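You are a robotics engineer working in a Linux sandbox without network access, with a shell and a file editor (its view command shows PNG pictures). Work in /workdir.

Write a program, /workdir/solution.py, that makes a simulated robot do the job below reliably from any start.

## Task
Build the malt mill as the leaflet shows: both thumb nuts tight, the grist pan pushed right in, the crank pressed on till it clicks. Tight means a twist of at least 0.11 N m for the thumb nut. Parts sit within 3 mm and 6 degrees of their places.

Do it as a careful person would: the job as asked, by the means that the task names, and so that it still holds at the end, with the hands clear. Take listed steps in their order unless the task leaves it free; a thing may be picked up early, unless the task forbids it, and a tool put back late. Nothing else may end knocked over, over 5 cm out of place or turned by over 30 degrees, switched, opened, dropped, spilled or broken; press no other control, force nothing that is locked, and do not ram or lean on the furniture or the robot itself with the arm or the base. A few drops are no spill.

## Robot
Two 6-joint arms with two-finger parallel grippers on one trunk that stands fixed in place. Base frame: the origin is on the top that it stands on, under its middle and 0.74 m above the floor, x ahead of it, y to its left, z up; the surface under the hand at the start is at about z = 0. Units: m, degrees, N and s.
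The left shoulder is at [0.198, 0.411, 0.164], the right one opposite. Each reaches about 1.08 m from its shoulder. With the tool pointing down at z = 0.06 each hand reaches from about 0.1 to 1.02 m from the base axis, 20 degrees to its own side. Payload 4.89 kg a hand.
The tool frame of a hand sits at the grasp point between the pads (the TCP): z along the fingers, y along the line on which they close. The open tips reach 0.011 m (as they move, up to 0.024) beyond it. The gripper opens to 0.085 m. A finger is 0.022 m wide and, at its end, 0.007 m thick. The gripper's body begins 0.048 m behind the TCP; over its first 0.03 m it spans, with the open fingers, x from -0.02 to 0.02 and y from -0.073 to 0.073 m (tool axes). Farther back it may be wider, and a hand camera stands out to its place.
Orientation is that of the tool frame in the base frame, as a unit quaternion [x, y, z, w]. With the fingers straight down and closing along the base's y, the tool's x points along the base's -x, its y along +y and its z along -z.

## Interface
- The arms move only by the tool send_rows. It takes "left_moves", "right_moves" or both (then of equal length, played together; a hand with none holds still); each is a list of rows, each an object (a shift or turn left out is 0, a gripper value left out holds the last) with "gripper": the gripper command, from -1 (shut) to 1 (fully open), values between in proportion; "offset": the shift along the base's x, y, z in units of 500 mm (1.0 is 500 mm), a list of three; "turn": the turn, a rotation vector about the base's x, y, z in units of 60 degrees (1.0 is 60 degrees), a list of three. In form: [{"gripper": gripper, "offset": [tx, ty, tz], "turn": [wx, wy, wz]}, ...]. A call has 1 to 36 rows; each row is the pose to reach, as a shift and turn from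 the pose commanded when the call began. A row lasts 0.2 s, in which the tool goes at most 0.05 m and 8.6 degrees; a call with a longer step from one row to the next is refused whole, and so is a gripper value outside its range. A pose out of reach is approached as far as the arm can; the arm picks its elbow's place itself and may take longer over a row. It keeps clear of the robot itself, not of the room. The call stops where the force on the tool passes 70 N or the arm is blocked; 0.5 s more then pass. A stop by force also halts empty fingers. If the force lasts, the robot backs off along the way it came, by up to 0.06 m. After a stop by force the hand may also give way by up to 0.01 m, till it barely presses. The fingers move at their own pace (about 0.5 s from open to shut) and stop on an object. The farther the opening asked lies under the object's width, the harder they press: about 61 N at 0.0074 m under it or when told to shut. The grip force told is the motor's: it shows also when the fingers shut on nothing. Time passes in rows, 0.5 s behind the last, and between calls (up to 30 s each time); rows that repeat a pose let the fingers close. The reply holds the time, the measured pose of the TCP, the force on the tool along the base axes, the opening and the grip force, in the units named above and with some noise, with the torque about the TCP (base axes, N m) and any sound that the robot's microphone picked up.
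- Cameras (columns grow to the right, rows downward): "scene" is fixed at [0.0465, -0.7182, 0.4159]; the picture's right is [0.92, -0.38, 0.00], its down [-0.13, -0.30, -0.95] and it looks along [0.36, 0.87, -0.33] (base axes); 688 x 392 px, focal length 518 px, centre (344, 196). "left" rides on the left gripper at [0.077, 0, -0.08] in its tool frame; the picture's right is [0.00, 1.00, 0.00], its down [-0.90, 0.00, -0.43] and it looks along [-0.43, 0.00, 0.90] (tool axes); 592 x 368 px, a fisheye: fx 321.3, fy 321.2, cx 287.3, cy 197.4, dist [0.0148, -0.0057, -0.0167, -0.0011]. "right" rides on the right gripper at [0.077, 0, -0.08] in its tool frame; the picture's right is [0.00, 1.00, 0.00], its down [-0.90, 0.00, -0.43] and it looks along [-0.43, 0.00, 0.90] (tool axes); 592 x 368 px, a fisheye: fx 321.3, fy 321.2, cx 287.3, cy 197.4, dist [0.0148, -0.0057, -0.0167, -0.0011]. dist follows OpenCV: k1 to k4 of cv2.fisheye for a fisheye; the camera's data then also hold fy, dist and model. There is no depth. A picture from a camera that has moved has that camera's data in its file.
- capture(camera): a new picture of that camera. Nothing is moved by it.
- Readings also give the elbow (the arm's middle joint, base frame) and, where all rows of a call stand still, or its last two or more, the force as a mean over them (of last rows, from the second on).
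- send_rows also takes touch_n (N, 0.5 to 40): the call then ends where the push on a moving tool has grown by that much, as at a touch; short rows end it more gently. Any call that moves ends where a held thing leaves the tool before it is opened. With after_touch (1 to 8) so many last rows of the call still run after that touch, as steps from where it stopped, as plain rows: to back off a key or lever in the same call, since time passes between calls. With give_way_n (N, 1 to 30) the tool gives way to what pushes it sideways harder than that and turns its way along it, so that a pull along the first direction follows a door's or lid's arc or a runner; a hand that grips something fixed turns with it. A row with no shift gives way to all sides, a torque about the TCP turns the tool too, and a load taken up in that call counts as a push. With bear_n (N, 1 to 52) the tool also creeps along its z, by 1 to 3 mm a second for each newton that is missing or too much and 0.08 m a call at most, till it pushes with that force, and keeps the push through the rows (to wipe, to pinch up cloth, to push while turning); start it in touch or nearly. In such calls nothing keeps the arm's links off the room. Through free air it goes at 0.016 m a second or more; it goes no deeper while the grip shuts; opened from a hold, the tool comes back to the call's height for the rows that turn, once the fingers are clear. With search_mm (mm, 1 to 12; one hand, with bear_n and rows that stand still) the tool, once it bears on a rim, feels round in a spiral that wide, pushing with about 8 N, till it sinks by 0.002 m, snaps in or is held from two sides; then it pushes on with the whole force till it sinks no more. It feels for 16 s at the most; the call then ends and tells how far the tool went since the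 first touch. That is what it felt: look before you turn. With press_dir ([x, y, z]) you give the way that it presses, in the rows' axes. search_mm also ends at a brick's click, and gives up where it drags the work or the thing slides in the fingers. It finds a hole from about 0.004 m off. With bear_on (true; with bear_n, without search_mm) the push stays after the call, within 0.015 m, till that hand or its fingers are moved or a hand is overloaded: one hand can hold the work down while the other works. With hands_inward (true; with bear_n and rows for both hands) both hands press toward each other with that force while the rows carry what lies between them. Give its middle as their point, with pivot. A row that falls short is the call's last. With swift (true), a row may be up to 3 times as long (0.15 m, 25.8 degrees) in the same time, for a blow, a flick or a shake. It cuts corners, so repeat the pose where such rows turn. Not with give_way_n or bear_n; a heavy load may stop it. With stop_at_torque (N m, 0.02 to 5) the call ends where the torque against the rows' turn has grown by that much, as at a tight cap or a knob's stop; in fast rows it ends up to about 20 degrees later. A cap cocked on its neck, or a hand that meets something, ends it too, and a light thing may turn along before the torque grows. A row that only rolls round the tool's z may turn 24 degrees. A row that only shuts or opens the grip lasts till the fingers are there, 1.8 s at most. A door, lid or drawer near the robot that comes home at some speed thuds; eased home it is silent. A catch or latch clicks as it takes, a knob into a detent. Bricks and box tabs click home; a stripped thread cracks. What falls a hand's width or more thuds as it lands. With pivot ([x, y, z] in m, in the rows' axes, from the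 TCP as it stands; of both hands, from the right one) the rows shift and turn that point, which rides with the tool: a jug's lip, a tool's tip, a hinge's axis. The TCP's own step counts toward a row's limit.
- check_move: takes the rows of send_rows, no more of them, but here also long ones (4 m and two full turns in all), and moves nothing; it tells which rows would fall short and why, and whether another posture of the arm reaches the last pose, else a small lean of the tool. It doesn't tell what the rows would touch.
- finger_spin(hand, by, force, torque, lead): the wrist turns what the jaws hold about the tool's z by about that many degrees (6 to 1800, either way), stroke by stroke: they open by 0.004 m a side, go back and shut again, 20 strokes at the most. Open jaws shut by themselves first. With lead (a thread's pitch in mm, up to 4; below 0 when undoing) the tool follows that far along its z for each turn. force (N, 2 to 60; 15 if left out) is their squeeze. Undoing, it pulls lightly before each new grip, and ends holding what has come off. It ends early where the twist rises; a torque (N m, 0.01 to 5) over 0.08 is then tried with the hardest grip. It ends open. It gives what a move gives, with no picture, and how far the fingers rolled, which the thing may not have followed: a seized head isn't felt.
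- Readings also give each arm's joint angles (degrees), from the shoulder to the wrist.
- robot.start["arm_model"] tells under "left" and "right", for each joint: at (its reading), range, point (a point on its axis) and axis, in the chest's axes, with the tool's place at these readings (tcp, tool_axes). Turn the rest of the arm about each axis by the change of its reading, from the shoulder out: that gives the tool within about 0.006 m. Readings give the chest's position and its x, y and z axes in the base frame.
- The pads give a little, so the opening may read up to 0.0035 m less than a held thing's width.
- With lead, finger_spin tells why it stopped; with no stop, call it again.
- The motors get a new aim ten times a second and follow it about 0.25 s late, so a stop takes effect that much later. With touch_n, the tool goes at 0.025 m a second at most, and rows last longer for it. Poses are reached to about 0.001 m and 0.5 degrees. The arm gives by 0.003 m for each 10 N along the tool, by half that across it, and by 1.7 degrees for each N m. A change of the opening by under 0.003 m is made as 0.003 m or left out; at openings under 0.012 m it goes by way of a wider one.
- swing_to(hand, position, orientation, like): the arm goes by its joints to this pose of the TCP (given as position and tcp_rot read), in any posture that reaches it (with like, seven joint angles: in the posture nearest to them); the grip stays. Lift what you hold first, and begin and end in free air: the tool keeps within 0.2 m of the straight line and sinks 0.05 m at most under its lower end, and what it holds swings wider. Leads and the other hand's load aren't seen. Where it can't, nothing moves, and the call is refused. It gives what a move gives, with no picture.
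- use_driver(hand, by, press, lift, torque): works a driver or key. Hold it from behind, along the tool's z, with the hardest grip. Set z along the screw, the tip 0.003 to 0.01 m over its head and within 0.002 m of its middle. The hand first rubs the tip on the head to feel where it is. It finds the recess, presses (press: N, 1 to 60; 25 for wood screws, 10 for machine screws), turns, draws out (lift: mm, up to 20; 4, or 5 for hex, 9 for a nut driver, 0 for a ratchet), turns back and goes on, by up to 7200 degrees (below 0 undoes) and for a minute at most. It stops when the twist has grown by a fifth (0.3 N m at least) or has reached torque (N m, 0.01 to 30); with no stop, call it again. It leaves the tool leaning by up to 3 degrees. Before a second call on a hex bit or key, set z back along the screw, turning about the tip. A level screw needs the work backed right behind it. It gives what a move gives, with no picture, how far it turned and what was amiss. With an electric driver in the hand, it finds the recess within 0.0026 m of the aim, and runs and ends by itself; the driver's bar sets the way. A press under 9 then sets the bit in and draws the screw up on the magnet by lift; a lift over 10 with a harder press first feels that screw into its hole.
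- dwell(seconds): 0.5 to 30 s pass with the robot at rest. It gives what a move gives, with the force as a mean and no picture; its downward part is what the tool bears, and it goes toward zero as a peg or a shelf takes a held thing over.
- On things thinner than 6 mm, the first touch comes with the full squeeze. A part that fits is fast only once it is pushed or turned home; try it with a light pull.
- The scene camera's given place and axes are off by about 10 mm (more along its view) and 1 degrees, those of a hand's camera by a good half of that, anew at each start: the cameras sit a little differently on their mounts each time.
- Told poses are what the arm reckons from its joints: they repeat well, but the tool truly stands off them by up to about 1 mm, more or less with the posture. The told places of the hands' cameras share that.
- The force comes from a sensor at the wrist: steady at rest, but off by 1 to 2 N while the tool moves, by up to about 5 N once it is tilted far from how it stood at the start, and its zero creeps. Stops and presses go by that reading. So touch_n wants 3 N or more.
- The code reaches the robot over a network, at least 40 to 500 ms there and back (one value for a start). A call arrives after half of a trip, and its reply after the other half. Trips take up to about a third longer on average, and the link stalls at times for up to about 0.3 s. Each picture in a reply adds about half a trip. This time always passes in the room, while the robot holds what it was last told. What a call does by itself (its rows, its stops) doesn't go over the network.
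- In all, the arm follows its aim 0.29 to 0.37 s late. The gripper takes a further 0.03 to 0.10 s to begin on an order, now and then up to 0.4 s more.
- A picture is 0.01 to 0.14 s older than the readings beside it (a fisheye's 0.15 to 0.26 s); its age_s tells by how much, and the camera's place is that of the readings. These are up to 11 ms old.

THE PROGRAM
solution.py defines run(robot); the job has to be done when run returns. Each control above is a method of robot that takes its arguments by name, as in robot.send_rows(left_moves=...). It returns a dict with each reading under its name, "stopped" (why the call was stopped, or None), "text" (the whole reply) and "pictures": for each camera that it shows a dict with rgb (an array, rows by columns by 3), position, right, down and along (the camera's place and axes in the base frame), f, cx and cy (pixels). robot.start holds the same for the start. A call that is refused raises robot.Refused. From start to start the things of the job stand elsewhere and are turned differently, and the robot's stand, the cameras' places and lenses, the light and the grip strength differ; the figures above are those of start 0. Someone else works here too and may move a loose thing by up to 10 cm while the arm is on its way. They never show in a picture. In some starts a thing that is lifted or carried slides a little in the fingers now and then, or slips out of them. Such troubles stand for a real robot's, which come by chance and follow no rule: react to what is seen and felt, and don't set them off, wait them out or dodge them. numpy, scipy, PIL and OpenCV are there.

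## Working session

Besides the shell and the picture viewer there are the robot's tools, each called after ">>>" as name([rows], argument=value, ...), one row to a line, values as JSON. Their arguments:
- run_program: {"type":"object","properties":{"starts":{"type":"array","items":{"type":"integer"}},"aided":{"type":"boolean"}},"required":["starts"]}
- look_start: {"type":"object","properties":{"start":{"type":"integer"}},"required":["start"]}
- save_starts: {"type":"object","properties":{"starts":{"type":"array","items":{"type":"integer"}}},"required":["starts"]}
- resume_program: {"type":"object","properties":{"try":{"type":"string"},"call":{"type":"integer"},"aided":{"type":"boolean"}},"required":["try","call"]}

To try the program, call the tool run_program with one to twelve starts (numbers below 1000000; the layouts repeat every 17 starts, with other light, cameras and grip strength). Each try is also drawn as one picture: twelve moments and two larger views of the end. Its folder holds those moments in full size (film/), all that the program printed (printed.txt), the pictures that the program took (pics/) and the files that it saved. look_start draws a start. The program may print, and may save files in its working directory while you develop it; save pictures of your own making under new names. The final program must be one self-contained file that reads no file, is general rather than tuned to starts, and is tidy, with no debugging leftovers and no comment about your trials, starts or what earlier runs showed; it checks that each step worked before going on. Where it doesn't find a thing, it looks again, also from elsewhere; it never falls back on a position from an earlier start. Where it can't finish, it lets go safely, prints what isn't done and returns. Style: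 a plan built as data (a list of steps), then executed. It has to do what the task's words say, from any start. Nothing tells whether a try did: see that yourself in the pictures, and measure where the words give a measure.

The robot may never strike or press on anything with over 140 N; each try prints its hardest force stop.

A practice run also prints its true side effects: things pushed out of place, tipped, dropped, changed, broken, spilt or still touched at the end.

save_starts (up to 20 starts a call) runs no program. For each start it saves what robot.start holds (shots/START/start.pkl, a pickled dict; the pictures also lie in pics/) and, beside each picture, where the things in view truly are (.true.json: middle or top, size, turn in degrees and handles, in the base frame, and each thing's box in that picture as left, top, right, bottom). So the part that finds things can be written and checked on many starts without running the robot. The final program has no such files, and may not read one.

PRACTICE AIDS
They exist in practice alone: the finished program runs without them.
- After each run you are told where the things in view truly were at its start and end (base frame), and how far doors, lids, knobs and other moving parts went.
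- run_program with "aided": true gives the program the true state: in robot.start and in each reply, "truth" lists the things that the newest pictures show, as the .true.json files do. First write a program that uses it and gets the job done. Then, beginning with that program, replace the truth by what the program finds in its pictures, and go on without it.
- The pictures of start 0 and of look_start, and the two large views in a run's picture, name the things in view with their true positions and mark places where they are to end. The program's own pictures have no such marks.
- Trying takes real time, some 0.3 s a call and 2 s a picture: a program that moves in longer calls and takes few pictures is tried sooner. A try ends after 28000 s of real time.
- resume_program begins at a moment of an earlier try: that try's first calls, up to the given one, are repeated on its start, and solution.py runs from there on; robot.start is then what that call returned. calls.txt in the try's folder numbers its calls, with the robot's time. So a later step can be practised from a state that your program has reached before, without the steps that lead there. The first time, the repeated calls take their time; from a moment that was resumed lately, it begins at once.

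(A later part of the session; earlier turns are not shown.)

```bash
cd /workdir && cat src/a1_head.py src/a2_plan.py src/e_arm.py src/f_grasps.py
```

```text
"""Builds the malt mill as its leaflet shows.

The parts are found by fitting edge models to the pictures of the hand cameras, which calibrate
themselves on the mill frame. Every part is looked at before it is taken, measured in the fingers,
put in by feel and looked at again in its place. Lengths are in metres, those of the part models
in millimetres, angles in degrees; a pose is a 4 x 4 matrix in the base frame.
"""
import itertools
from dataclasses import dataclass, field, replace
from functools import cache, cached_property, partial

import cv2
import numpy as np
from scipy.spatial import ConvexHull
from scipy.spatial.distance import cdist
from scipy.spatial.transform import Rotation

MM = 1e-3
HANDS = ("left", "right")
X, Y, Z = np.eye(3)


class Setback(Exception):
    """Something didn't go as planned; the step looks again and tries anew."""


class NoWay(Setback):
    """No free way was found for an arm; it hasn't moved."""


class Slip(Setback):
    """A part has left the fingers."""


class Lost(Setback):
    """A thing of some kind isn't at the place where it should be."""

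    def __init__(self, message, kind, place):
        super().__init__(message)
        self.kind, self.place = kind, place


# ---------------------------------------------------------------- poses

def unit(v):
    v = np.asarray(v, float)
    return v / (np.linalg.norm(v, axis=-1, keepdims=True) + 1e-12)


def shift(*xyz):
    pose = np.eye(4)
    pose[:3, 3] = xyz[0] if len(xyz) == 1 else xyz
    return pose


def turn(axis, degrees):
    pose = np.eye(4)
    pose[:3, :3] = Rotation.from_rotvec(np.radians(degrees) * np.asarray(axis, float)).as_matrix()
    return pose


def inv(pose):
    back = np.eye(4)
    back[:3, :3] = pose[:3, :3].T
    back[:3, 3] = -pose[:3, 3] @ pose[:3, :3]
    return back


def apply(pose, points):
    return np.asarray(points, float) @ pose[:3, :3].T + pose[:3, 3]


def nudge(pose, twist):
    """The pose shifted by twist[:3] and turned about its own origin by twist[3:6] (radians)."""
    moved = pose.copy()
    moved[:3, :3] = Rotation.from_rotvec(twist[3:6]).as_matrix() @ pose[:3, :3]
    moved[:3, 3] += twist[:3]
    return moved


def between(a, b):
    """The twist that nudges pose a into pose b."""
    return np.r_[b[:3, 3] - a[:3, 3], Rotation.from_matrix(b[:3, :3] @ a[:3, :3].T).as_rotvec()]


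def apart(a, b):
    twist = between(a, b)
    return np.linalg.norm(twist[:3]), np.degrees(np.linalg.norm(twist[3:]))


def straight(a, b, step=0.008, degrees=4.0):
    """Poses on the straight way from a to b, without a."""
    distance, angle = apart(a, b)
    count = int(max(distance / step, angle / degrees)) + 1
    twist = between(a, b)
    return np.array([nudge(a, twist * (k + 1) / count) for k in range(count)])


def tilt(poses):
    """How far tool poses lean from pointing straight down."""
    return np.degrees(np.arccos(np.clip(-poses[..., 2, 2], -1, 1)))


def heading(v):
    return np.degrees(np.arctan2(v[1], v[0]))


def wrap(degrees):
    return (degrees + 180) % 360 - 180


DOWN = turn(Y, 180)


# ---------------------------------------------------------------- the plan

@dataclass(frozen=True, eq=False)
class Step:
    """One step of the leaflet, in the mill frame's axes (x to the crank's side, y to the back) and in millimetres.

    The part comes down by the lift to its entry, which is counted from its seat, and the action, a method of
    the job, puts it home. It may go in with any of the turns; a part with a drop is let go that much too high.
    A step that isn't final leaves the part loose for the next one."""
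    name: str
    kind: str
    seat: tuple
    entry: tuple
    action: str
    turns: tuple = ()
    lift: float = 30
    drop: float = 0
    final: bool = True


PLAN = [
    Step("rear left bearing", "bearing", (-57.4, 15.1, 79), (0, 0, 14), "insert"),
    Step("rear right bearing", "bearing", (57.4, 15.1, 79), (0, 0, 14), "insert"),
    Step("front left bearing", "bearing", (-57.4, -15.1, 79), (0, 0, 14), "insert"),
    Step("front right bearing", "bearing", (57.4, -15.1, 79), (0, 0, 14), "insert"),
    Step("idle roller", "idle roller", (0, 15.1, 94.5), (0, 0, 28), "insert"),
    Step("drive roller", "drive roller", (0, -15.1, 94.5), (0, 0, 30), "insert", (turn(X, 31),), drop=8),
    Step("left keeper bar", "keeper bar", (-57.4, 0, 101.2), (0, 0, 21), "insert"),
    Step("right keeper bar", "keeper bar", (57.4, 0, 101.2), (0, 0, 21), "insert"),
    Step("left thumb nut", "thumb nut", (-57.4, 0, 121.4), (0, 0, 11), "screw"),
    Step("right thumb nut", "thumb nut", (57.4, 0, 121.4), (0, 0, 11), "screw"),
    Step("crank", "crank", (78.5, -15.1, 94.5), (19, 0, 0), "press",
         tuple(turn(X, angle) for angle in (70, 90, 110, -70, -90, -110))),
    Step("hopper", "hopper", (0, 0, 82.3), (0, 0, 30), "insert"),
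    Step("grist pan into the frame's mouth", "pan", (0, -57, 17.5), (0, -53, 3), "slide", final=False),
    Step("grist pan right in", "pan", (0, 1.6, 17.5), (0, -58, 3), "slide", lift=0),
]


# ---------------------------------------------------------------- the arms

UPPER_ARM, FOREARM, WRIST_SIDE, WRIST_OUT, WRIST_DOWN = 0.425, 0.392, 0.134, 0.1, 0.242
CAMERA = shift(0.0766, 0, -0.080) @ turn(Z, 90) @ turn(X, -25.5)
OPEN = 0.085
FOOT, SHOULDER, UPPER, ELBOW, WRIST = 4, 8, 17, 20, 30  # where these links end among an arm's spheres


def tip_reach(gap):
    """How far the finger tips stand beyond the TCP at an opening."""
    return np.sqrt(0.0575 ** 2 - (gap / 2 - 0.0057) ** 2) - 0.033


def beads(a, b, radius, count):
    return np.c_[np.linspace(a, b, count), np.full(count, radius)]


def hand_spheres(gap):
    """Spheres (x, y, z, radius) that fill the gripper and its camera, in the tool frame."""
    y, tip = gap / 2, tip_reach(gap)
    knuckle = np.array([0.055 + 0.08 * gap, -0.064 - 0.27 * gap])
    side = [beads((x, y + 0.0038, tip - 0.003), (x, y + 0.0038, tip - 0.034), 0.0038, 6) for x in (-0.0078, 0, 0.0078)]
    for x in (-1, 1):
        side += [beads((0.004 * x, y + 0.009, tip - 0.030), (0.004 * x, y + 0.024, tip - 0.051), 0.008, 3),
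                 beads((0.012 * x, y + 0.008, tip - 0.045), (0.012 * x, 0.014, -0.075), 0.008, 4),
                 beads((0.004 * x, y + 0.026, tip - 0.053), (0.004 * x, *knuckle), 0.009, 4)]
    side = np.vstack(side)
    return np.vstack([side, side * [1, -1, 1, 1], beads((0, -0.025, -0.090), (0, 0.025, -0.090), 0.026, 3),
                      beads((0, 0, -0.112), (0, 0, -0.145), 0.042, 2),
                      beads((0.082, -0.005, -0.090), (0.082, 0.005, -0.090), 0.021, 2),
                      beads((0.070, 0, -0.110), (0.045, 0, -0.125), 0.016, 2),
                      beads((-0.043, 0, -0.085), (-0.043, 0, -0.105), 0.020, 2)])


class Arm:
    """Kinematics of one arm. Joint vectors hold its six moving joints, in degrees."""

    def __init__(self, hand, start):
        model = start["arm_model"][hand]
        self.base = np.add(model["point"][0], start["chest position"])
        self.side = np.sign(model["axis"][0][2])
        self.limits = np.delete(np.array(model["range"]), 2, 0) + np.outer([6, 6, 4, 4, 6, 13], [1, -1])

    def chain(self, joints):
        q = np.radians(np.atleast_2d(joints))
        bearing, pitch = self.side * q[:, 0], q[:, 1] + q[:, 2] - q[:, 3]
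        out = np.c_[np.cos(bearing), np.sin(bearing), 0 * bearing]
        aside = self.side * np.cross(Z, out)

        def leaning(angle):
            return out * np.sin(angle)[:, None] + Z * np.cos(angle)[:, None]

        elbow = self.base + UPPER_ARM * leaning(q[:, 1])
        wrist = elbow + FOREARM * leaning(q[:, 1] + q[:, 2])
        centre = wrist + WRIST_SIDE * aside + WRIST_OUT * leaning(pitch + np.pi / 2)
        axes = (Rotation.from_euler("ZYX", np.c_[bearing, pitch, self.side * (np.pi / 2 - q[:, 4])])
                * Rotation.from_euler("z", -self.side * q[:, 5:])).as_matrix() @ DOWN[:3, :3]
        tool = np.tile(np.eye(4), (len(q), 1, 1))
        tool[:, :3, :3], tool[:, :3, 3] = axes, centre + WRIST_DOWN * axes[:, :, 2]
        return aside, elbow, wrist, centre, tool

    def tool(self, joints):
        return self.chain(joints)[-1]

    def solve(self, poses):
        """Joints for tool poses, elbow up and wrist outward; NaN where a pose is out of reach."""
        poses = np.reshape(poses, (-1, 4, 4))
        along = poses[:, :3, 2]
        centre = poses[:, :3, 3] - WRIST_DOWN * along - self.base
        with np.errstate(invalid="ignore"):
            bearing = (np.arctan2(centre[:, 1], centre[:, 0])
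                       - np.arcsin(self.side * WRIST_SIDE / np.hypot(centre[:, 0], centre[:, 1])))
            out = np.c_[np.cos(bearing), np.sin(bearing), 0 * bearing]
            left = np.cross(Z, out)
            roll = np.arcsin((along * left).sum(1))
            pitch = np.arctan2(-(along * out).sum(1), -along[:, 2])
            r = (centre * out).sum(1) - WRIST_OUT * np.cos(pitch)
            h = centre[:, 2] + WRIST_OUT * np.sin(pitch)
            bend = np.arccos((r * r + h * h - UPPER_ARM ** 2 - FOREARM ** 2) / (2 * UPPER_ARM * FOREARM))
            lift = np.arctan2(r, h) - np.arctan2(FOREARM * np.sin(bend), UPPER_ARM + FOREARM * np.cos(bend))
            ahead = out * np.cos(pitch)[:, None] - Z * np.sin(pitch)[:, None]
            spin = np.arctan2(-(poses[:, :3, 1] * ahead).sum(1), -(poses[:, :3, 0] * ahead).sum(1))
            q = np.degrees(np.c_[self.side * bearing, lift, bend, lift + bend - pitch,
                                 np.pi / 2 - self.side * roll, -self.side * spin])
            q[:, 0] = wrap(q[:, 0])
            good = ((q > self.limits[:, 0]) & (q < self.limits[:, 1])).all(1) & (abs(q[:, 4] - 90) < 72) & (q[:, 2] > 12)
        q[~good] = np.nan
        return q

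    def spheres(self, joints):
        """Centres (postures x spheres x 3) and radii of spheres that fill the links, and the tool poses."""
        aside, elbow, wrist, centre, tool = self.chain(joints)
        base = np.broadcast_to(self.base, elbow.shape)
        down = tool[:, :3, 2]
        links = [(base - 0.13 * Z, base + 0.005 * Z, 0.066, 4),
                 (base + 0.06 * aside, base + 0.155 * aside, 0.068, 3),
                 (base + 0.138 * aside, elbow + 0.138 * aside, 0.056, 10),
                 (elbow + 0.15 * aside, elbow + 0.02 * aside, 0.066, 3),
                 (elbow + 0.007 * aside, wrist + 0.007 * aside, 0.047, 10),
                 (wrist - 0.015 * aside, wrist + WRIST_SIDE * aside, 0.047, 5),
                 (1.2 * (wrist + WRIST_SIDE * aside) - 0.2 * centre, centre, 0.047, 4),
                 (centre - 0.02 * down, centre + 0.08 * down, 0.047, 4)]
        centres = np.concatenate([np.linspace(a, b, n, axis=1) for a, b, _, n in links], 1)
        return centres, np.concatenate([np.full(n, r) for _, _, r, n in links]), tool


def finger_pads(gap):
    tip, y = tip_reach(gap) / MM, gap / 2 / MM
    link = prism(0, [(y + 7, tip - 18), (y + 14, tip - 20), (y + 34, tip - 52), (y + 7, tip - 52)], (-11, 11))
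    return Shape(mirrored([box((-11, 11), (y, y + 7.5), (tip - 38, tip)), link], 1), step=20)


# ---------------------------------------------------------------- ways to hold the parts

APPROACH = 0.05


def opening(width):
    return min(OPEN, width + 0.016)


def letting_go(width):
    return max(0.013, width + 0.0045)


@dataclass(frozen=True, eq=False)
class Grasp:
    """The tool's pose in a part's frame, the width held there, how second-rate the hold is, and whether the
    part can be mounted with it or only carried."""
    tool: np.ndarray
    width: float
    cost: float
    mounts: bool


@dataclass(frozen=True)
class Handle:
    """Two opposite faces of a part, in millimetres. The fingers may come at them from any of the angles,
    counted about the closing axis from the usual approach, and go past the centre by any of the depths."""
    centre: tuple
    closing: np.ndarray
    width: float
    depths: tuple
    angles: tuple = tuple(range(-180, 180, 15))
    approach: np.ndarray = field(default_factory=lambda: -Z)
    cost: float = 0.0
    mounts: bool = True

    def grasps(self, scale):
        width = self.width * scale * MM
        for angle, (rank, depth), side in itertools.product(self.angles, enumerate(self.depths), (1, -1)):
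            z = apply(turn(self.closing, angle), self.approach)
            tool = shift(np.array(self.centre) * scale * MM + z * (depth * MM - tip_reach(width)))
            tool[:3, :3] = np.c_[np.cross(side * self.closing, z), side * self.closing, z]
            yield Grasp(tool, width, self.cost + 0.5 * rank, self.mounts)


LEANS = (0, -20, 20, -40, 40)
HANDLES = {
    "frame": [Handle((0, 36.4, 80), Y, 12.5, (8,), (0,))],
    "bearing": [Handle((0, 0, 21), X, 15.4, (7, 2, -2)), Handle((0, 0, 16), Y, 19.4, (6, 1, -2), cost=1)],
    "idle roller": [Handle((0, 0, 0), Y, 29.2, (4.5,), LEANS)],
    "drive roller": [Handle((1.5, 0, 0), Y, 29.2, (3.5,), LEANS)],
    "keeper bar": [Handle((0, 0, 15), X, 15.6, (1.5, -2, -5)), Handle((0, 0, 15), Y, 54, (3, -2), cost=1)],
    "thumb nut": [Handle((0, 0, 10.4), Y, 20.8, (5, 1), (0,)),
                  Handle((0, 0, 10.4), Y, 20.8, (5, 1, -2), tuple(range(15, 360, 15)), mounts=False),
                  Handle((0, 0, 10.4), Y, 20.8, (-2,), (0,), cost=1, mounts=False)],
    "crank": [Handle((17.2, 0, -26), X, 5.1, (7, 4), (-70, -90, -110, 70, 90, 110)),
              *(Handle(centre, Z, 21, (6, 2), LEANS, side * Y, 1, False)
                for centre in ((7, 0, 0), (38, 0, -66.1), (60, 0, -66.1)) for side in (1, -1))],
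    "hopper": [Handle((43.4, 0, 90), X, 2.8, (10,), LEANS),
               Handle((0, 55.4, 92.5), unit([0, 69.9, -52.5]), 2.9, (10,), LEANS, -unit([0, 52.5, 69.9]), 3)],
    "pan": [Handle((0, -66, 24), X, 13.6, (3, 0), (*range(-60, 181, 15), 7.5, 22.5, 37.5)),
            *(Handle((side * 23, -52, 32), Y, 2.4, (9,), LEANS, cost=1) for side in (1, -1)),
            *(Handle((side * 42.2, 0, 32), X, 2.2, (9,), LEANS, cost=1) for side in (1, -1))]}

HALF_TURN = [np.eye(4), turn(Z, 180)]
ROLLS = [turn(X, angle) for angle in (0, -14, 14, -28, 28)]
SYMMETRIES = {"frame": HALF_TURN, "bearing": HALF_TURN, "keeper bar": HALF_TURN, "hopper": HALF_TURN,
              "drive roller": ROLLS, "idle roller": [a @ b for a in HALF_TURN for b in ROLLS],
              "crank": [np.eye(4)], "pan": [np.eye(4)], "thumb nut": [turn(Z, angle) for angle in range(0, 360, 30)]}


@cache
def grasps_of(kind, scale):
    """All grasps of a part in which the open hand stays clear of the part itself."""
    part = Body(SHAPES[kind], np.eye(4), scale)

    def fits(grasp):
        spheres = hand_spheres(opening(grasp.width))
        return part.clearance(apply(grasp.tool, spheres[:, :3]), spheres[:, 3]).min() > MM

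    return [grasp for handle in HANDLES[kind] for grasp in handle.grasps(scale) if fits(grasp)]
```

```bash
cd /workdir && cat src/g_rig.py
```

```text
# ---------------------------------------------------------------- moving the robot

TRAVEL_CLEARANCE = 0.02
PARKINGS = np.array([(bearing, -15, 100, 85, 90, 0) for bearing in (-55, -100, -150, -10)], float)
CARRY_HEIGHTS = (0.08, 0.12, 0.16, 0.2, 0.26, 0.33, 0.42)
MAST = Body(mast_shape(), np.eye(4), kind="mast")


@dataclass
class Bench:
    """What is known to stand around the robot. Things not yet found may reach up to the unseen height;
    mounted parts are posed in the mill's frame; the area holds the grid's cells that belong to the table;
    the wall behind the table is given by its normal and its distance."""
    table: float = -0.005
    unseen: float = 0.3
    wall: tuple = (X, 0.7)
    area: np.ndarray = None
    frame: Body = None
    mounted: dict = field(default_factory=dict)
    loose: list = field(default_factory=list)
    fixtures: list = field(default_factory=lambda: [MAST])

    def off_wall(self, points):
        return self.wall[1] - points @ self.wall[0]

    def placed(self, part):
        return part.at(self.frame.pose @ part.pose)

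    def assembly(self):
        return [self.frame, *map(self.placed, self.mounted.values())] if self.frame else []

    def things(self, *without):
        return [body for body in self.assembly() + self.loose + self.fixtures if body not in without]


def other(hand):
    return HANDS[1 - HANDS.index(hand)]


def gripper_row(gap):
    return {} if gap is None else {"gripper": float(np.clip(2 * gap / OPEN - 1, -1, 1))}


class Rig:
    """The robot, and ways between its postures that touch nothing on the bench."""

    def __init__(self, robot, bench):
        self.robot, self.bench, self.state = robot, bench, dict(robot.start)
        self.arms = {hand: Arm(hand, robot.start) for hand in HANDS}
        self.mounts = {hand: Mount(CAMERA.copy()) for hand in HANDS}
        self.camera_offsets = {hand: [] for hand in HANDS}
        self.held = {hand: None for hand in HANDS}
        self.heard = ""
        plate = Shape([box((-101, 101), (-96, 96), (-20, 0))], step=50)
        self.plates = [Body(plate, shift(arm.base * [1, 1, 0])) for arm in self.arms.values()]
        self.scene_camera = np.r_[robot.start["pictures"]["scene"]["position"], 0.05]
        self.random = np.random.default_rng(0)

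    # -------- readings

    def tool(self, hand):
        pose = shift(self.state[f"{hand}_position"])
        pose[:3, :3] = Rotation.from_quat(self.state[f"{hand}_tcp_rot"]).as_matrix()
        return pose

    def joints(self, hand):
        return np.delete(self.state[f"{hand}_joint angles"], 2)

    def gap(self, hand):
        return float(np.clip(self.state[f"{hand}_finger_gap"], 0, OPEN))

    def force(self, hand):
        return np.array(self.state[f"{hand}_contact_force"])

    # -------- room

    def robot_spheres(self, hand, joints=None):
        centres, radii, tool = self.arms[hand].spheres(self.joints(hand) if joints is None else joints)
        gripper = hand_spheres(self.gap(hand))
        spheres = np.r_[np.c_[centres[0], radii], np.c_[apply(tool[0], gripper[:, :3]), gripper[:, 3]]]
        load = self.held[hand] if joints is None else None
        return spheres if load is None else np.r_[spheres, [[*apply(tool[0], load.middle), load.radius]]]

    def clearance(self, hand, joints, gap=None, load=None, things=None, beside=(None,), fine=1, least=-1.0):
        """The distance (0.05 at most) of the arm, and of a load given in the tool frame, from all else.

        The other arm may stand in the best of the postures beside. The fingers' and the load's distance counts
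        fine times over. Postures of NaN, and those that come to the least or less, are given as -1."""
        joints = np.atleast_2d(joints)
        result = np.full(len(joints), -1.0)
        rows = np.flatnonzero(~np.isnan(joints).any(1))
        if not len(rows):
            return result
        links, link_radii, tools = self.arms[hand].spheres(joints[rows])
        carried = hand_spheres(self.gap(hand) if gap is None else gap)
        if load is not None:
            outline = load.world(load.shape.points[::max(1, len(load.shape.points) // 90)])
            carried = np.r_[carried, np.c_[outline, np.zeros(len(outline))]]
        centres = np.concatenate([links, np.einsum("nij,kj->nki", tools[:, :3, :3], carried[:, :3]) + tools[:, None, :3, 3]], 1)
        radii = np.r_[link_radii + 0.003, carried[:, 3]]
        index = np.arange(len(radii))
        times = np.where(radii < 0.009, fine, 1)
        bonus = np.select([index < FOOT, index < SHOULDER], [1, 0.015])  # these only turn on the spot
        coarse = (radii > 0.015) | (index % 4 == 0)

        def from_room(centres):
            floor = self.bench.table + self.bench.unseen * (index >= ELBOW)
            return ((np.minimum(centres[..., 2] - floor, self.bench.off_wall(centres)) - radii + bonus) * times).min(1)

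        def from_body(body):
            return lambda centres: ((body.clearance(centres, np.broadcast_to(radii, centres.shape[:2])) + bonus) * times).min(1)

        def from_itself(centres):
            gaps = []
            for own, limb in ((index < UPPER, coarse & (index >= WRIST)),
                              ((index >= UPPER) & (index < WRIST - 2), coarse & (index >= len(link_radii)))):
                between_them = np.linalg.norm(centres[:, limb, None] - centres[:, None, own], axis=3)
                gaps.append((between_them - radii[own] - radii[limb, None]).min((1, 2)))
            return np.min(gaps, 0) - 0.002

        def from_other_arm(centres):
            best = np.full(len(centres), -1.0)
            for posture in beside:
                tight = best < 0.05
                far = self.robot_spheres(other(hand), posture)
                far = np.r_[far[(far[:, 3] > 0.015) | (np.arange(len(far)) % 4 == 0)], [self.scene_camera]]
                gaps = (cdist(centres[tight][:, coarse].reshape(-1, 3), far[:, :3]) - far[:, 3]).min(1, initial=1)
                gaps = (gaps.reshape(-1, coarse.sum()) - radii[coarse] - 0.008).min(1, initial=1)
                best[tight] = np.maximum(best[tight], gaps)
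            return best

        bodies = (self.bench.things() if things is None else things) + self.plates
        free = np.full(len(rows), 0.05)
        for test in [from_room, *map(from_body, bodies), from_itself, from_other_arm]:
            free = np.minimum(free, test(centres))
            keep = free > least
            rows, centres, free = rows[keep], centres[keep], free[keep]
            if not len(rows):
                break
        result[rows] = free
        return result

    def route(self, hand, start, goal, **world):
        """Postures that lead from start to goal clear of everything, a load no higher than need be; or None."""
        arm = self.arms[hand]
        ends = arm.tool([start, goal])
        slack = self.clearance(hand, [start, goal], **world) - 0.002

        def through(stops):
            if np.isnan(stops).any():
                return None
            way = np.vstack([np.linspace(a, b, int(abs(b - a).max() / 1.5) + 2) for a, b in zip(stops, stops[1:])])
            tools = arm.tool(way)
            need = np.minimum(TRAVEL_CLEARANCE, np.min(
                [slack[k] + 0.15 * np.linalg.norm(tools[:, :3, 3] - ends[k, :3, 3], axis=1) for k in (0, 1)], 0))
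            return way if all((self.clearance(hand, way[part], least=need.min(), **world) >= need[part]).all()
                              for part in (slice(0, None, 8), slice(None))) else None

        def raised(joints, pose, height):
            return arm.solve(shift(0, 0, height - pose[2, 3]) @ pose)[0] if height > pose[2, 3] else joints

        near = np.linalg.norm(ends[0, :3, 3] - ends[1, :3, 3]) < 0.12
        for height in ((-1.0,) if near else ()) + CARRY_HEIGHTS[3 * (world.get("load") is None):]:
            way = through([start, raised(start, ends[0], height), raised(goal, ends[1], height), goal])
            if way is not None:
                return way
        for attempt in range(240):
            stops = [start]
            for k in (0, 1):
                aside = shift(self.random.normal(0, 0.04, 3) * [1, 1, 0] + Z * self.random.uniform(0.01, 0.2))
                stops.append(arm.solve(aside @ ends[k])[0])
            if attempt % 3:
                lift, bend = self.random.uniform(-25, 15), self.random.uniform(70, 115)
                middle = (np.array(start) + goal) / 2
                stops.insert(2, np.array([middle[0] + self.random.normal(0, 20), lift, bend, lift + bend, 90, middle[5]]))
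            way = through(stops + [goal])
            if way is not None:
                return way
        return None

    # -------- controls

    def call(self, control, **arguments):
        try:
            reply = getattr(self.robot, control)(**arguments)
        except self.robot.Refused as refusal:
            raise Setback(f"{control} was refused: {refusal}")
        self.state.update(reply)
        self.heard += str(reply.get("heard") or "")
        if "left the tool" in str(reply.get("stopped")):
            raise Slip("a part slipped out of the fingers")
        return reply

    def send(self, hand, poses, gap=None, **options):
        twists = [between(self.tool(hand), pose) for pose in poses]
        rows = [{"offset": (twist[:3] / 0.5).tolist(), "turn": (np.degrees(twist[3:]) / 60).tolist(), **gripper_row(gap)}
                for twist in twists]
        return self.call("send_rows", **{f"{hand}_moves": rows}, **options)

    def grip(self, hand, gap):
        self.call("send_rows", **{f"{hand}_moves": [gripper_row(gap)]})

    def follow(self, hand, poses, gap=None, **options):
        """Moves through free air; anything that stops the hand is a setback.

        The arm ignores steps of under a millimetre and lags behind long ones, so the last row is made short."""
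        poses = list(poses)
        before = poses[-2] if len(poses) > 1 else self.tool(hand)
        last = apart(before, poses[-1])[0]
        if last > 5 * MM:
            poses.insert(-1, nudge(poses[-1], between(poses[-1], before) * 2.8 * MM / last))
        while poses:
            here = self.tool(hand)
            count = 1
            while count < min(len(poses), 36) and apart(here, poses[count])[1] < 160:
                count += 1
            batch, poses = poses[:count], poses[count:]
            reply = self.send(hand, batch, gap, **options)
            distance, angle = apart(self.tool(hand), batch[-1])
            if reply["stopped"] or distance > 0.012 or angle > 4:
                raise Setback(f"the {hand} arm didn't get through: {reply['stopped'] or 'it fell short'}")

    def line(self, hand, pose, gap=None, step=0.012, **options):
        self.follow(hand, straight(self.tool(hand), pose, step, 5), gap, **options)

    def feel(self, hand, pose, force):
        """Goes slowly toward a pose, till the push has grown by the force; tells whether it met something."""
        distance = apart(self.tool(hand), pose)[0]
        return bool(self.send(hand, straight(self.tool(hand), pose, max(2.5 * MM, distance / 35)), touch_n=force)["stopped"])

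    def press(self, hand, direction, force, **options):
        return self.send(hand, [self.tool(hand)] * 4, bear_n=force, press_dir=list(direction), **options)

    def ease(self, hand, idle):
        """Gives way till the force on the tool is about the idle one again."""
        for _ in range(6):
            push = self.force(hand) - idle
            if np.linalg.norm(push) < 4:
                return
            self.send(hand, [shift(unit(push) * max(1.2 * MM, 0.17 * MM * np.linalg.norm(push))) @ self.tool(hand)])

    def travel(self, hand, goal, gap=None):
        """Goes to a posture, round whatever stands in the way."""
        start, load = self.joints(hand), self.held[hand]
        if abs(start - goal).max() < 0.3:
            return
        way = self.route(hand, start, goal, gap=gap, load=load)
        if way is None:
            raise NoWay(f"no free way for the {hand} arm")
        tools = self.arms[hand].tool(way)
        stride = 0.04 if load is None else 0.022
        pace = [max(distance / stride, angle / 7.5) for distance, angle in map(apart, tools, tools[1:])]
        pace = np.r_[0, np.cumsum(np.maximum(pace, abs(np.diff(way, axis=0)).max(1) / 12) + 1e-9)]
        marks = np.linspace(0, pace[-1], int(pace[-1]) + 2)
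        marks = np.sort(np.r_[marks[1:], 0.35 * marks[1], pace[-1] - 0.35 * marks[1]])
        self.follow(hand, self.arms[hand].tool(np.array([np.interp(marks, pace, q) for q in way.T]).T), gap)

    def parked(self, hand):
        return abs(PARKINGS - self.joints(hand)).max(1).min() < 3

    def make_way(self, hand, poses):
        """Parks the other arm where it leaves this hand room for all the tool poses."""
        joints = self.arms[hand].solve(poses)
        room = np.array([self.clearance(hand, joints, things=[], beside=[parking]).min() for parking in PARKINGS])
        there = abs(PARKINGS - self.joints(other(hand))).max(1) < 3
        self.travel(other(hand), PARKINGS[np.argmax(room + 0.004 * there - 0.001 * np.arange(len(room)))])

    def reach(self, hand, pose, gap=None):
        goal = self.arms[hand].solve(pose)[0]
        if np.isnan(goal).any():
            raise NoWay(f"the {hand} arm doesn't reach there")
        self.travel(hand, goal, gap)

    def capture(self, hand):
        picture = self.call("capture", camera=hand)["pictures"][hand]
        mount = self.mounts[hand]
        view = View(picture, mount)
        tool = view.told @ inv(CAMERA)
        self.camera_offsets[hand].append((view.told[:3, 3] - self.tool(hand)[:3, 3]) @ tool[:3, :3])
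        mount.told[:3, 3] = np.median(self.camera_offsets[hand], 0)
        own = self.robot_spheres(hand, self.joints(hand))
        view.cover(np.r_[own[own[:, 3] > 0.005], self.robot_spheres(other(hand))])
        view.blockers = [(Body(finger_pads(self.gap(hand)), view.tool), 0.3 * MM)]
        return view
```

```bash
cd /workdir && cat src/i_looking.py
```

```text
# ---------------------------------------------------------------- looking

VANTAGES = np.array([turn(Z, yaw) @ DOWN @ turn(Y, pitch) @ turn(X, roll)
                     for yaw in range(0, 360, 30) for pitch in (-20, 0, 20, 40) for roll in (-20, 0, 20)])
FIRST_SPOTS = [(0.45, 0.42), (0.15, 0.2), (0.3, -0.03), (0.5, 0.05)]
CLOSE_SPOTS = [(0.25, 0.56), (0.48, 0.48), (0.3, 0.33), (0.1, 0.2), (0.28, 0.08), (0.5, 0.16)]
CALIBRATION_VIEWS = [(0.34, 0), (0.17, 55), (0.16, 0), (0.3, 42), (0.17, 55), (0.16, 42), (0.17, 0)]


def half_turned(body):
    return [body.at(body.pose @ way) for way in HALF_TURN]


class Lookout:
    """Takes the hand cameras to where they see well, and keeps the bench up to date."""

    def __init__(self, rig):
        self.rig, self.bench = rig, rig.bench

    def look_at(self, target, distance, hands=HANDS, slant=0, unlike=(), subjects=()):
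        """A list with one view of the target, about that slanted and unlike the given views; empty if none is free."""
        rig, cameras = self.rig, VANTAGES @ CAMERA
        sights = unit(cameras[:, :3, :3] @ [0, -0.1, 1])
        eyes, tools = target - distance * sights, VANTAGES.copy()
        tools[:, :3, 3] = eyes - cameras[:, :3, 3]
        cost = abs(np.degrees(np.arccos(-sights[:, 2])) - slant) / 12 + tilt(tools) / 40
        for body in self.bench.things(*subjects):
            cost += 6 * body.hides(eyes, target, 0.008)
        for view in unlike:
            likeness = np.einsum("nij,ij->n", cameras[:, :3, :3], view.pose[:3, :3]) - 3
            cost += 2 * np.exp(likeness / 0.8) + np.exp(-(np.linalg.norm(eyes - view.eye, axis=1) / (0.5 * distance)) ** 2)
        options = []
        for hand in hands:
            joints = rig.arms[hand].solve(tools)
            free = rig.clearance(hand, joints, beside=PARKINGS, least=0.02)
            for k in np.flatnonzero(free > 0):
                spheres = np.r_[rig.robot_spheres(hand, joints[k])[:WRIST], rig.robot_spheres(other(hand))[:SHOULDER]]
                offsets = spheres[:, :3] - target
                along = np.clip(-offsets @ sights[k], 0, distance)
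                hidden = (np.linalg.norm(offsets + along[:, None] * sights[k], axis=1) < spheres[:, 3] + 0.01).any()
                options.append((cost[k] + 6 * hidden - 20 * free[k] + abs(joints[k] - rig.joints(hand)).max() / 120
                                + (not rig.parked(other(hand))), hand, k))
        for _, hand, k in sorted(options)[:3]:
            try:
                rig.make_way(hand, tools[k])
                rig.reach(hand, tools[k])
            except NoWay:
                continue
            return [rig.capture(hand)]
        return []

    def look_round(self, target, distances, slant=25, **choice):
        views = []
        for distance in distances:
            views += self.look_at(target, distance, slant=slant, unlike=views, **choice)
        return views

    def sweep(self, spots, distance, slant=0):
        """Views of spots on each hand's side of the table."""
        return [view for hand, arm in self.rig.arms.items() for x, y in spots
                for view in self.look_at(np.array([x, y * arm.side, self.bench.table]), distance, [hand], slant)]

    # -------- the first look

    def survey(self):
        """Finds the frame and the tall things from high up, calibrates the cameras, then finds the parts."""
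        rig, bench = self.rig, self.bench
        for hand in HANDS:
            if rig.tool(hand)[2, 3] < bench.unseen + 0.06:
                rig.line(hand, shift(0, 0, bench.unseen + 0.07 - rig.tool(hand)[2, 3]) @ rig.tool(hand))
        views, tall = [], {}
        for slant in (0, 20, 10):
            views += self.sweep(FIRST_SPOTS, 0.47 + 0.002 * slant, slant)
            for mount in rig.mounts.values():
                mount.learn_backdrops([view for view in views if view.mount is mount])
            chart = Chart(views, bench.table, [MAST])
            self.map_table(chart)
            tall = {body.kind: body for body in chart.find({"frame": 1, "leaflet": 1, "hopper": 1}, 1.0, bench.area, True)}
            note("tall", [(kind, show(body.pose), body.scale) for kind, body in tall.items()], "wall", bench.wall)
            if "frame" in tall and "leaflet" in tall:
                break
        if "frame" not in tall:
            raise Setback("the mill frame wasn't found")
        bench.unseen = 0.045 if "hopper" in tall else 0.11
        bench.frame, bench.fixtures = tall.pop("frame"), [MAST, *tall.values()]
        self.calibrate_cameras()
        near = self.sweep(CLOSE_SPOTS, 0.33)
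        views += near
        chart = Chart(views, bench.table, [MAST])
        self.map_table(chart)
        bench.fixtures = [MAST]
        if "leaflet" in tall:
            leaflet = tall["leaflet"].at(self.on_table(tall["leaflet"].pose))
            leaflet = fit(leaflet, chart.best_views(leaflet, 5), play(shift(leaflet.middle), (25, 25, 0), (0, 0, 4), 0.06))
            bench.fixtures.append(leaflet)
            bench.area &= ~cells_under(leaflet.at(leaflet.pose @ shift(0, 0.03, 0)), 0.025)
        self.take_stock(views)
        if self.missing():
            self.take_stock(views + self.sweep(CLOSE_SPOTS, 0.28, 25))
        bench.unseen = 0.0
        rollers = [part for part in bench.loose if "roller" in part.kind and part.middle[2] > bench.table + 0.018]
        if rollers:
            middle = np.mean([roller.pose[:3, 3] for roller in rollers], 0)
            bench.fixtures.append(Body(CRADLE, shift(middle - rollers[0].pose[:3, 3]) @ rollers[0].pose, bench.frame.scale, "cradle"))

    def on_table(self, pose):
        return shift(0, 0, self.bench.table - pose[2, 3]) @ pose

    def map_table(self, chart):
        bare = chart.bare_table()
        outline = cv2.convexHull(np.argwhere(bare)[:, ::-1].astype(np.int32))
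        self.bench.area = cv2.erode(cv2.fillConvexPoly(np.zeros(bare.shape, np.uint8), outline, 1), np.ones((9, 9))) > 0
        normals = np.array([turn(Z, angle)[:3, 0] for angle in range(-20, 21)])
        inner, outer = np.percentile(GRID[bare] @ normals[:, :2].T, (94, 99.5), 0)
        straightest = np.argmin(outer - inner)
        self.bench.wall = normals[straightest], outer[straightest]

    def calibrate_cameras(self):
        """Calibrates each hand's camera on the frame, with more views till both agree on where it stands."""
        bench, views = self.bench, {hand: [] for hand in HANDS}
        for _ in range(3):
            frames = []
            for hand, own in views.items():
                for distance, slant in CALIBRATION_VIEWS:
                    own += self.look_at(bench.frame.world([0, 0, 0.08]), distance, [hand], slant, own, [bench.frame])
                self.rig.mounts[hand].error = np.eye(4)
                frames.append(max(half_turned(calibrate(bench.frame, own)), key=lambda body: support(body, own)))
                note("calibrated", hand, [tilt(view.tool).round() for view in own], show(frames[-1].pose), frames[-1].scale, show(own[0].mount.error), [support(b, own) for b in half_turned(frames[-1])])
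            both = sum(views.values(), [])
            bench.frame = max(frames, key=lambda body: support(body, both))
            if apart(frames[0].pose, frames[1].pose)[0] < 2.5 * MM and min(map(support, frames, views.values())) > 0.33:
                bench.table = np.mean([frame.pose[2, 3] for frame in frames])
                bench.frame.pose, bench.frame.scale = self.on_table(bench.frame.pose), np.mean([frame.scale for frame in frames])
                return
        raise Setback("the cameras couldn't be calibrated on the frame")

    # -------- loose parts

    def missing(self):
        bench = self.bench
        kinds = [part.kind for part in [*bench.loose, *bench.mounted.values(), *filter(None, self.rig.held.values())]]
        return {kind: count - kinds.count(kind) for kind, count in COUNTS.items() if count > kinds.count(kind)}

    def take_stock(self, views):
        """Forgets the parts that the views show to be gone, and looks in them for all that are missing."""
        bench = self.bench
        bench.loose = [part for part in bench.loose if fill(part, views) > 0.25]
        bench.loose += Chart(views, bench.table, bench.things()).find(self.missing(), bench.frame.scale, bench.area)
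        note("stock", [(part.kind, (part.middle * 1e3).round().tolist()) for part in bench.loose], "missing", self.missing())

    def look_for(self, kind, place):
        """Looks for a missing part, first around a place and then all over the table; tells whether it turned up."""
        place, views = np.r_[place[:2], self.bench.table], []
        for looks in (lambda: self.look_round(place, (0.3, 0.3, 0.3), 20), lambda: self.sweep(CLOSE_SPOTS, 0.33),
                      lambda: self.sweep(CLOSE_SPOTS + FIRST_SPOTS, 0.3, 30)):
            views += looks()
            self.take_stock(views)
            if kind not in self.missing():
                return True
        return False

    def inspect(self, part):
        """Makes sure from close by how a loose part lies; a part that isn't there is forgotten."""
        bench, others = self.bench, self.bench.things(part)
        views = self.look_round(part.middle, [0.16 + part.radius] * 2, subjects=[part])
        options = [fit(guess, views, flat_play(part, 5, 10), others) for guess in half_turned(part)]
        shares = [evidence(option, views, others) for option in options]
        if part.pose[2, 2] < 0.9 or max(shares) < 0.4:
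            chart = Chart(views, bench.table, others)
            near = bench.area & (np.linalg.norm(GRID - part.middle[:2], axis=2) < part.radius + 0.015)
            for rest in RESTS:
                for share, body in chart.candidates(rest, part.scale, near) if rest.kind == part.kind else ():
                    options.append(body)
                    shares.append(0.97 * share)
        best = options[np.argmax(shares)]
        note("inspected", part.kind, show(best.pose), "moved", apart(part.pose, best.pose), np.array(shares), fill(best, views))
        if max(shares) < least_support(part.kind) or fill(best, views) < 0.2:
            bench.loose.remove(part)
            raise Lost(f"the {part.kind} isn't where it was seen", part.kind, part.middle)
        part.pose = best.pose

    # -------- the frame and what is mounted on it

    def track_frame(self, views, held=()):
        """Fits the frame anew if the views show enough of it."""
        bench = self.bench
        frame, others = bench.frame.at(self.on_table(bench.frame.pose)), bench.things(bench.frame) + list(held)
        if tally(frame, views, others)[1] < 60:
            return
        tight = play(shift(frame.middle), (1, 1, 0.5), (0, 0, 1))
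        best = refine(frame, views, tight, others)
        for reach in (2.5, 12):
            if reach < 5 or support(best, views, others) < 0.4:
                moved = refine(search(frame, views, flat_play(frame, reach, reach / 2), others), views, tight, others)
                best = moved if support(moved, views, others) > 1.1 * support(best, views, others) else best
        note("frame", show(inv(bench.frame.pose) @ best.pose), support(best, views, others))
        if support(best, views, others) < 0.25:
            raise Lost("the frame isn't where it was seen", "frame", frame.middle)
        bench.frame.pose = best.pose

    def find_frame(self):
        bench, views = self.bench, []
        for distance in (0.38, 0.45):
            views += self.look_round(bench.frame.middle, [distance] * 3, 15, subjects=bench.assembly())
            chart = Chart(views, bench.table, bench.fixtures)
            found = [body for frame in chart.find({"frame": 1}, bench.frame.scale, bench.area) for body in half_turned(frame)]
            if found:
                bench.frame.pose = min(found, key=lambda body: apart(body.pose, bench.frame.pose)[1]).pose
                self.track_frame(views)
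                return
        raise Setback("the mill frame wasn't found again")

    def seated(self, part, views):
        """A mounted part as the views show it, and its support; it counts as off its seat only if that fits clearly better."""
        others = [body for body in self.bench.things() if apart(body.pose, part.pose)[0] > MM or body.kind != part.kind]
        spin = 0 if "roller" in part.kind else 1
        best = refine(part, views, play(part.pose, (0.5, 0.5, 0.3), (0.5 * spin, 0.5, 0.5)), others)
        astray = fit(part, views, play(shift(part.middle), (5, 5, 10), (10, 10, 10)), others)
        shares = [support(body, views, others) for body in (best, astray)]
        note("seated", part.kind, len(views), show(inv(part.pose) @ best.pose), show(inv(part.pose) @ astray.pose), np.array(shares))
        return (astray, shares[1]) if shares[1] > 1.3 * shares[0] else (best, shares[0])
```

```bash
cd /workdir && cat src/j_planning.py
```

```text
# ---------------------------------------------------------------- choosing what to do

MOST_TILT = 62
EASY_STEP, EASY_TRANSFER = 4.5, 9.0
LIFT, SKIM = 0.03, 0.003
SWING = np.array([(bearing, *PARKINGS[0, 1:]) for bearing in range(-150, 21, 5)])
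STILL, BACK_OFF, RETREAT = np.eye(4), shift(0, 0, -APPROACH), shift(0, 0, -0.035)
BACKSTOPS = np.array([turn(Y, -lean) @ turn(X, side) @ turn(Z, spin) @ DOWN @ shift(0, 0, -tip_reach(0))
                      for lean in (20, 32, 45) for side in (0, -25, 25) for spin in (0, 180)])


def at_seat(step, scale):
    return Body(SHAPES[step.kind], shift(np.array(step.seat) * MM * scale), scale, step.kind)


@dataclass
class Transfer:
    """A way to take a part and put it down: the hand, the grasp, and the part's pose before and after.
    With no step, the part is put down on the table."""
    hand: str
    grasp: Grasp
    part: Body
    source: np.ndarray
    target: np.ndarray
    cost: float
    step: Step = None


class Planner:
    """Rates grasps and places. Its tables of costs run over hands, a part's grasps and the part's poses."""

    def __init__(self, rig, bench):
        self.rig, self.bench = rig, bench
        self.failed = []

    def room(self, hand, tools, gap, things, beside=PARKINGS):
        """What it costs to stand at each of the tool poses; infinite where the hand can't."""
        joints = self.rig.arms[hand].solve(tools)
        joints[tilt(tools) > MOST_TILT] = np.nan
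        free = self.rig.clearance(hand, joints, gap, things=things, beside=beside, fine=4, least=0.002)
        return np.where(free > 0, (tilt(tools) / 30) ** 2 + 0.01 / (abs(free) + 0.004) + (joints[:, 5] / 170) ** 8, np.inf)

    def rate(self, part, poses, ways, gap_for, things, allowed=True):
        """The costs of holding a part at the poses. The tool must also get through each of the ways, which are
        pairs of a move in the base's axes and a move in its own."""
        grasps = grasps_of(part.kind, part.scale)
        tools = np.array(poses)[None] @ np.array([grasp.tool for grasp in grasps])[:, None]
        widths = np.array([grasp.width for grasp in grasps])[:, None]
        costs = np.where(allowed, np.zeros((len(HANDS), *tools.shape[:2])), np.inf)
        for (hand, cost), width in itertools.product(zip(HANDS, costs), np.unique(widths)):
            for k, (outer, inner) in enumerate([(STILL, STILL), *ways]):
                live = np.isfinite(cost) & (widths == width)
                if live.any():
                    cost[live] += self.room(hand, outer @ tools[live] @ inner, gap_for(width), things) * (0.4 / len(ways) if k else 1)
        return costs

    def taking(self, part, poses, lift=LIFT, without=()):
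        return self.rate(part, poses, [(STILL, BACK_OFF), (shift(0, 0, lift), STILL)], opening, self.bench.things(part, *without))

    def entry(self, step):
        return self.bench.frame.pose[:3, :3] @ step.entry * MM * self.bench.frame.scale

    def targets(self, step):
        seat = shift(0, 0, step.drop * MM) @ self.bench.placed(at_seat(step, self.bench.frame.scale)).pose
        return [seat @ way for way in step.turns or SYMMETRIES[step.kind]]

    def seating(self, step, part, without=()):
        entry, grasps = shift(self.entry(step)), grasps_of(part.kind, part.scale)
        ways = [(STILL, RETREAT), (entry, STILL), (shift(0, 0, step.lift * MM) @ entry, STILL)]
        if step.action == "screw":
            ways += [(STILL, turn(Z, angle)) for angle in (-60, 60, 110)]
        costs = self.rate(part, self.targets(step), ways, letting_go, self.bench.things(part, *without),
                          [[grasp.mounts] for grasp in grasps])
        if step.action == "press":
            for h, g, t in np.argwhere(np.isfinite(costs)):
                tool = self.targets(step)[t] @ grasps[g].tool
                costs[h, g, t] += 0.3 * self.backstop(HANDS[h], tool, [part, *without])[0]
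        return costs

    def backstop(self, hand, tool, without=()):
        """The cost and the pose for the other hand to back the frame with its shut fingers, opposite the crank."""
        frame = self.bench.frame
        poses = frame.pose @ shift(np.array([-0.068, -0.0151, 0.078]) * frame.scale - 0.016 * X) @ BACKSTOPS
        costs = self.room(other(hand), poses, 0.0, self.bench.things(*without), self.rig.arms[hand].solve(tool))
        return costs.min(), poses[costs.argmin()]

    def cheapest(self, part, sources, take, targets, put, step=None):
        """The cheapest transfer by two tables of costs, or None. Hands and grasps that have failed cost more."""
        grasps = grasps_of(part.kind, part.scale)
        total = take.min(2) + put.min(2) + [grasp.cost for grasp in grasps]
        for failure in self.failed:
            if failure.part.kind == part.kind and failure.step is step:
                total[HANDS.index(failure.hand)] += [0.8 + 0.8 * (grasp is failure.grasp) for grasp in grasps]
        h, g = np.unravel_index(total.argmin(), total.shape)
        if np.isfinite(total[h, g]):
            return Transfer(HANDS[h], grasps[g], part, sources[take[h, g].argmin()], targets[put[h, g].argmin()], total[h, g], step)
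        return None

    def direct(self, step, part, without=()):
        sources = [part.pose @ symmetry for symmetry in SYMMETRIES[part.kind]]
        return self.cheapest(part, sources, self.taking(part, sources, step.lift * MM, without),
                             self.targets(step), self.seating(step, part, without), step)

    def free_spots(self, part, away_from):
        """A few roomy spots of the table near a part, well away from the given places."""
        bench = self.bench
        margin = cv2.distanceTransform(np.pad(bench.area, 1).astype(np.uint8), cv2.DIST_L2, 3)[1:-1, 1:-1] * CELL
        spots = np.insert(GRID[::8, ::8][margin[::8, ::8] > part.radius + 0.08], 2, bench.table, 1)
        room = np.min([body.clearance(spots + 0.01 * Z, np.full(len(spots), part.radius + 0.03))
                       for body in bench.things(part) + self.rig.plates], 0)
        feet = cdist(spots[:, :2], [arm.base[:2] for arm in self.rig.arms.values()] + [(0, 0)]).min(1)
        cost = np.linalg.norm(spots - part.middle, axis=1) - 5 * room - 2 * np.minimum(feet, 0.3)
        cost[(room < -0.015) | (cdist(spots, np.reshape(away_from, (-1, 3))).min(1, initial=1) < 0.2 + part.radius)] = np.inf
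        for _ in range(5):
            if np.isfinite(cost.min()):
                spot = spots[cost.argmin()]
                cost[np.linalg.norm(spots - spot, axis=1) < 0.1] = np.inf
                yield spot

    def set_aside(self, part, onward=None, away_from=()):
        """The transfer of a part to a free spot, in the pose from which it is best taken on to a place with the
        onward costs; where none serves for that yet, in one that is fewer flips from it."""
        sources = [part.pose @ symmetry for symmetry in SYMMETRIES[part.kind]]
        take, best = self.taking(part, sources), None
        extra = np.array([grasp.cost for grasp in grasps_of(part.kind, part.scale)])
        for spot in self.free_spots(part, away_from) if np.isfinite(take).any() else ():
            for rest in RESTS:
                if rest.kind != part.kind or rest.support or (best and best.cost < 50 and rest.flips):
                    continue
                for yaw in np.arange(0, rest.period, 30 + 15 * rest.flips):
                    targets = [rest.body(spot, yaw, part.scale).pose @ symmetry for symmetry in SYMMETRIES[part.kind]]
                    there = self.taking(part, targets)
                    transfer = self.cheapest(part, sources, take, targets, there)
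                    if transfer:
                        further = 0 if onward is None else (there.min(2) + onward.min(2) + extra).min()
                        transfer.cost += min(further, 50) + 10 * rest.flips * (further > 50 or onward is None)
                        best = transfer if best is None or transfer.cost < best.cost else best
            if best and best.cost < 2 * EASY_TRANSFER:
                break
        return best

    def resting_place(self, hand, held):
        """A pose on a free spot of the table in which a hand can put down what it holds."""
        part = held.at(self.rig.tool(hand) @ held.pose)
        poses = np.array([rest.body(spot, yaw, part.scale).pose @ symmetry
                          for spot in self.free_spots(part, ()) for rest in RESTS if rest.kind == part.kind and not rest.support
                          for yaw in range(0, 360, 45) for symmetry in SYMMETRIES[part.kind]]).reshape(-1, 4, 4)
        tools = poses @ inv(held.pose)
        costs = sum(self.room(hand, way, opening(self.rig.gap(hand)), self.bench.things())
                    for way in (tools, tools @ RETREAT, shift(0, 0, LIFT) @ tools)) + 9 * (1 - poses[:, 2, 2])
        if not np.isfinite(costs).any():
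            raise Setback(f"there is no place to put the {part.kind} down")
        return poses[costs.argmin()]

    def choose(self, step, part):
        """The next transfer for a step: of the part to its seat, of a thing out of the way, or of the part to a
        spot where it can be taken better."""
        direct = self.direct(step, part)
        if direct and (direct.cost < EASY_TRANSFER or not step.lift):
            return direct
        places = [self.targets(step)[0][:3, 3], part.middle]
        neighbours = sorted((cdist([body.middle], places).min() - body.radius, k) for k, body in enumerate(self.bench.loose))
        neighbours = [self.bench.loose[k] for gap, k in neighbours if gap < 0.12 and self.bench.loose[k] is not part][:4]
        for neighbour in neighbours if direct is None else ():
            aside = self.direct(step, part, [neighbour]) and self.set_aside(neighbour, away_from=places)
            if aside:
                return aside
        onward = self.seating(step, part)
        relay = self.set_aside(part, onward) if np.isfinite(onward).any() else None
        if relay and (direct is None or relay.cost < direct.cost):
            return relay
        for transfer in itertools.chain([direct], (self.set_aside(body, away_from=places) for body in neighbours)):
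            if transfer:
                return transfer
        raise Setback(f"no grasp fits the {part.kind}")

    # -------- where the frame should stand

    def strain(self, frame, most=np.inf):
        """The cost of the most awkward step with the frame standing there; it stops counting at the most.
        It is high where the mill would keep a shoulder from swinging round."""
        worst, fixtures = 0.0, [replace(body, margin=0.006) for body in self.bench.fixtures]
        built = replace(self.bench, frame=frame, mounted={step.name: at_seat(step, frame.scale) for step in PLAN})
        if min(self.rig.clearance(hand, SWING, things=built.assembly(), beside=PARKINGS).min() for hand in HANDS) < 0.025:
            worst = 3 * EASY_STEP
        for k, step in reversed(list(enumerate(PLAN))):
            if worst >= most:
                break
            mounted = {before.name: at_seat(before, frame.scale) for before in PLAN[:k] if before.final}
            planner = Planner(self.rig, replace(self.bench, frame=frame, mounted=mounted, loose=[], fixtures=fixtures))
            costs = planner.seating(step, at_seat(step, frame.scale))
            tools = np.array([grasp.tool for grasp in grasps_of(step.kind, frame.scale)])
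            for rest in RESTS:
                if rest.kind == step.kind and not rest.flips and not rest.rare:
                    worst = max(worst, costs[:, tilt(rest.body((0, 0, 0), 0, 1.0).pose @ tools) < MOST_TILT].min())
        return worst

    def slides(self):
        """Poses that the frame could slide to, the handiest first, each with the loose parts in its way."""
        bench, frame = self.bench, self.bench.frame
        feet = [cv2.convexHull((circle(2, 0, 80)[:, :2] + arm.base[:2] / MM).astype(np.float32)) for arm in self.rig.arms.values()]
        outlines = [footprint(body) for body in bench.loose + bench.fixtures] + feet

        def crowding(pose):
            outline = footprint(replace(frame, pose=pose, scale=1.15 * frame.scale))
            return np.array([cv2.intersectConvexConvex(outline, neighbour)[0] for neighbour in outlines])

        crowded, found = crowding(frame.pose), []
        for x, y, yaw in itertools.product(np.arange(-6, 7) * 0.025, np.arange(-6, 7) * 0.025, range(-90, 91, 15)):
            pose = nudge(frame.pose, np.array([x, y, 0, 0, 0, np.radians(yaw)]))
            hit = crowding(pose) > 0
            if not hit[len(bench.loose):].any() and pose[0, 3] > 0.1 and bench.off_wall(pose[:3, 3]) > 0.14:
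                hit |= (np.array([crowding(way) for way in straight(frame.pose, pose, 0.02, 10)]) > crowded + 1).any(0)
                if not hit[len(bench.loose):].any():
                    found.append((np.hypot(x, y) + 0.0012 * abs(yaw) + 0.06 * hit.sum(), pose, list(itertools.compress(bench.loose, hit))))
        return [option[1:] for option in sorted(found, key=lambda option: option[0])]

    def frame_move(self):
        """The next transfer that brings the frame to where every step has room; None if it stands well."""
        frame, best = self.bench.frame, None
        least = self.strain(frame)
        sources = [frame.pose @ symmetry for symmetry in SYMMETRIES["frame"]]
        for count, (pose, blockers) in enumerate(self.slides() if least > EASY_STEP else ()):
            strain = self.strain(frame.at(pose), least - 0.5)
            if strain < least - 0.5:
                targets = [pose @ symmetry for symmetry in SYMMETRIES["frame"]]
                take, put = (self.taking(frame, poses, SKIM, blockers) for poses in (sources, targets))
                transfers = [self.cheapest(frame, [sources[k]], take[..., [k]], [targets[k]], put[..., [k]]) for k in (0, 1)]
                transfer = min(filter(None, transfers), key=lambda option: option.cost, default=None)
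                if transfer and blockers:
                    transfer = self.set_aside(blockers[0], away_from=[frame.middle, pose[:3, 3]])
                if transfer:
                    best, least = transfer, strain
            if least <= EASY_STEP or count > (40 if least < 2 * EASY_STEP else 500):
                break
        return best
```

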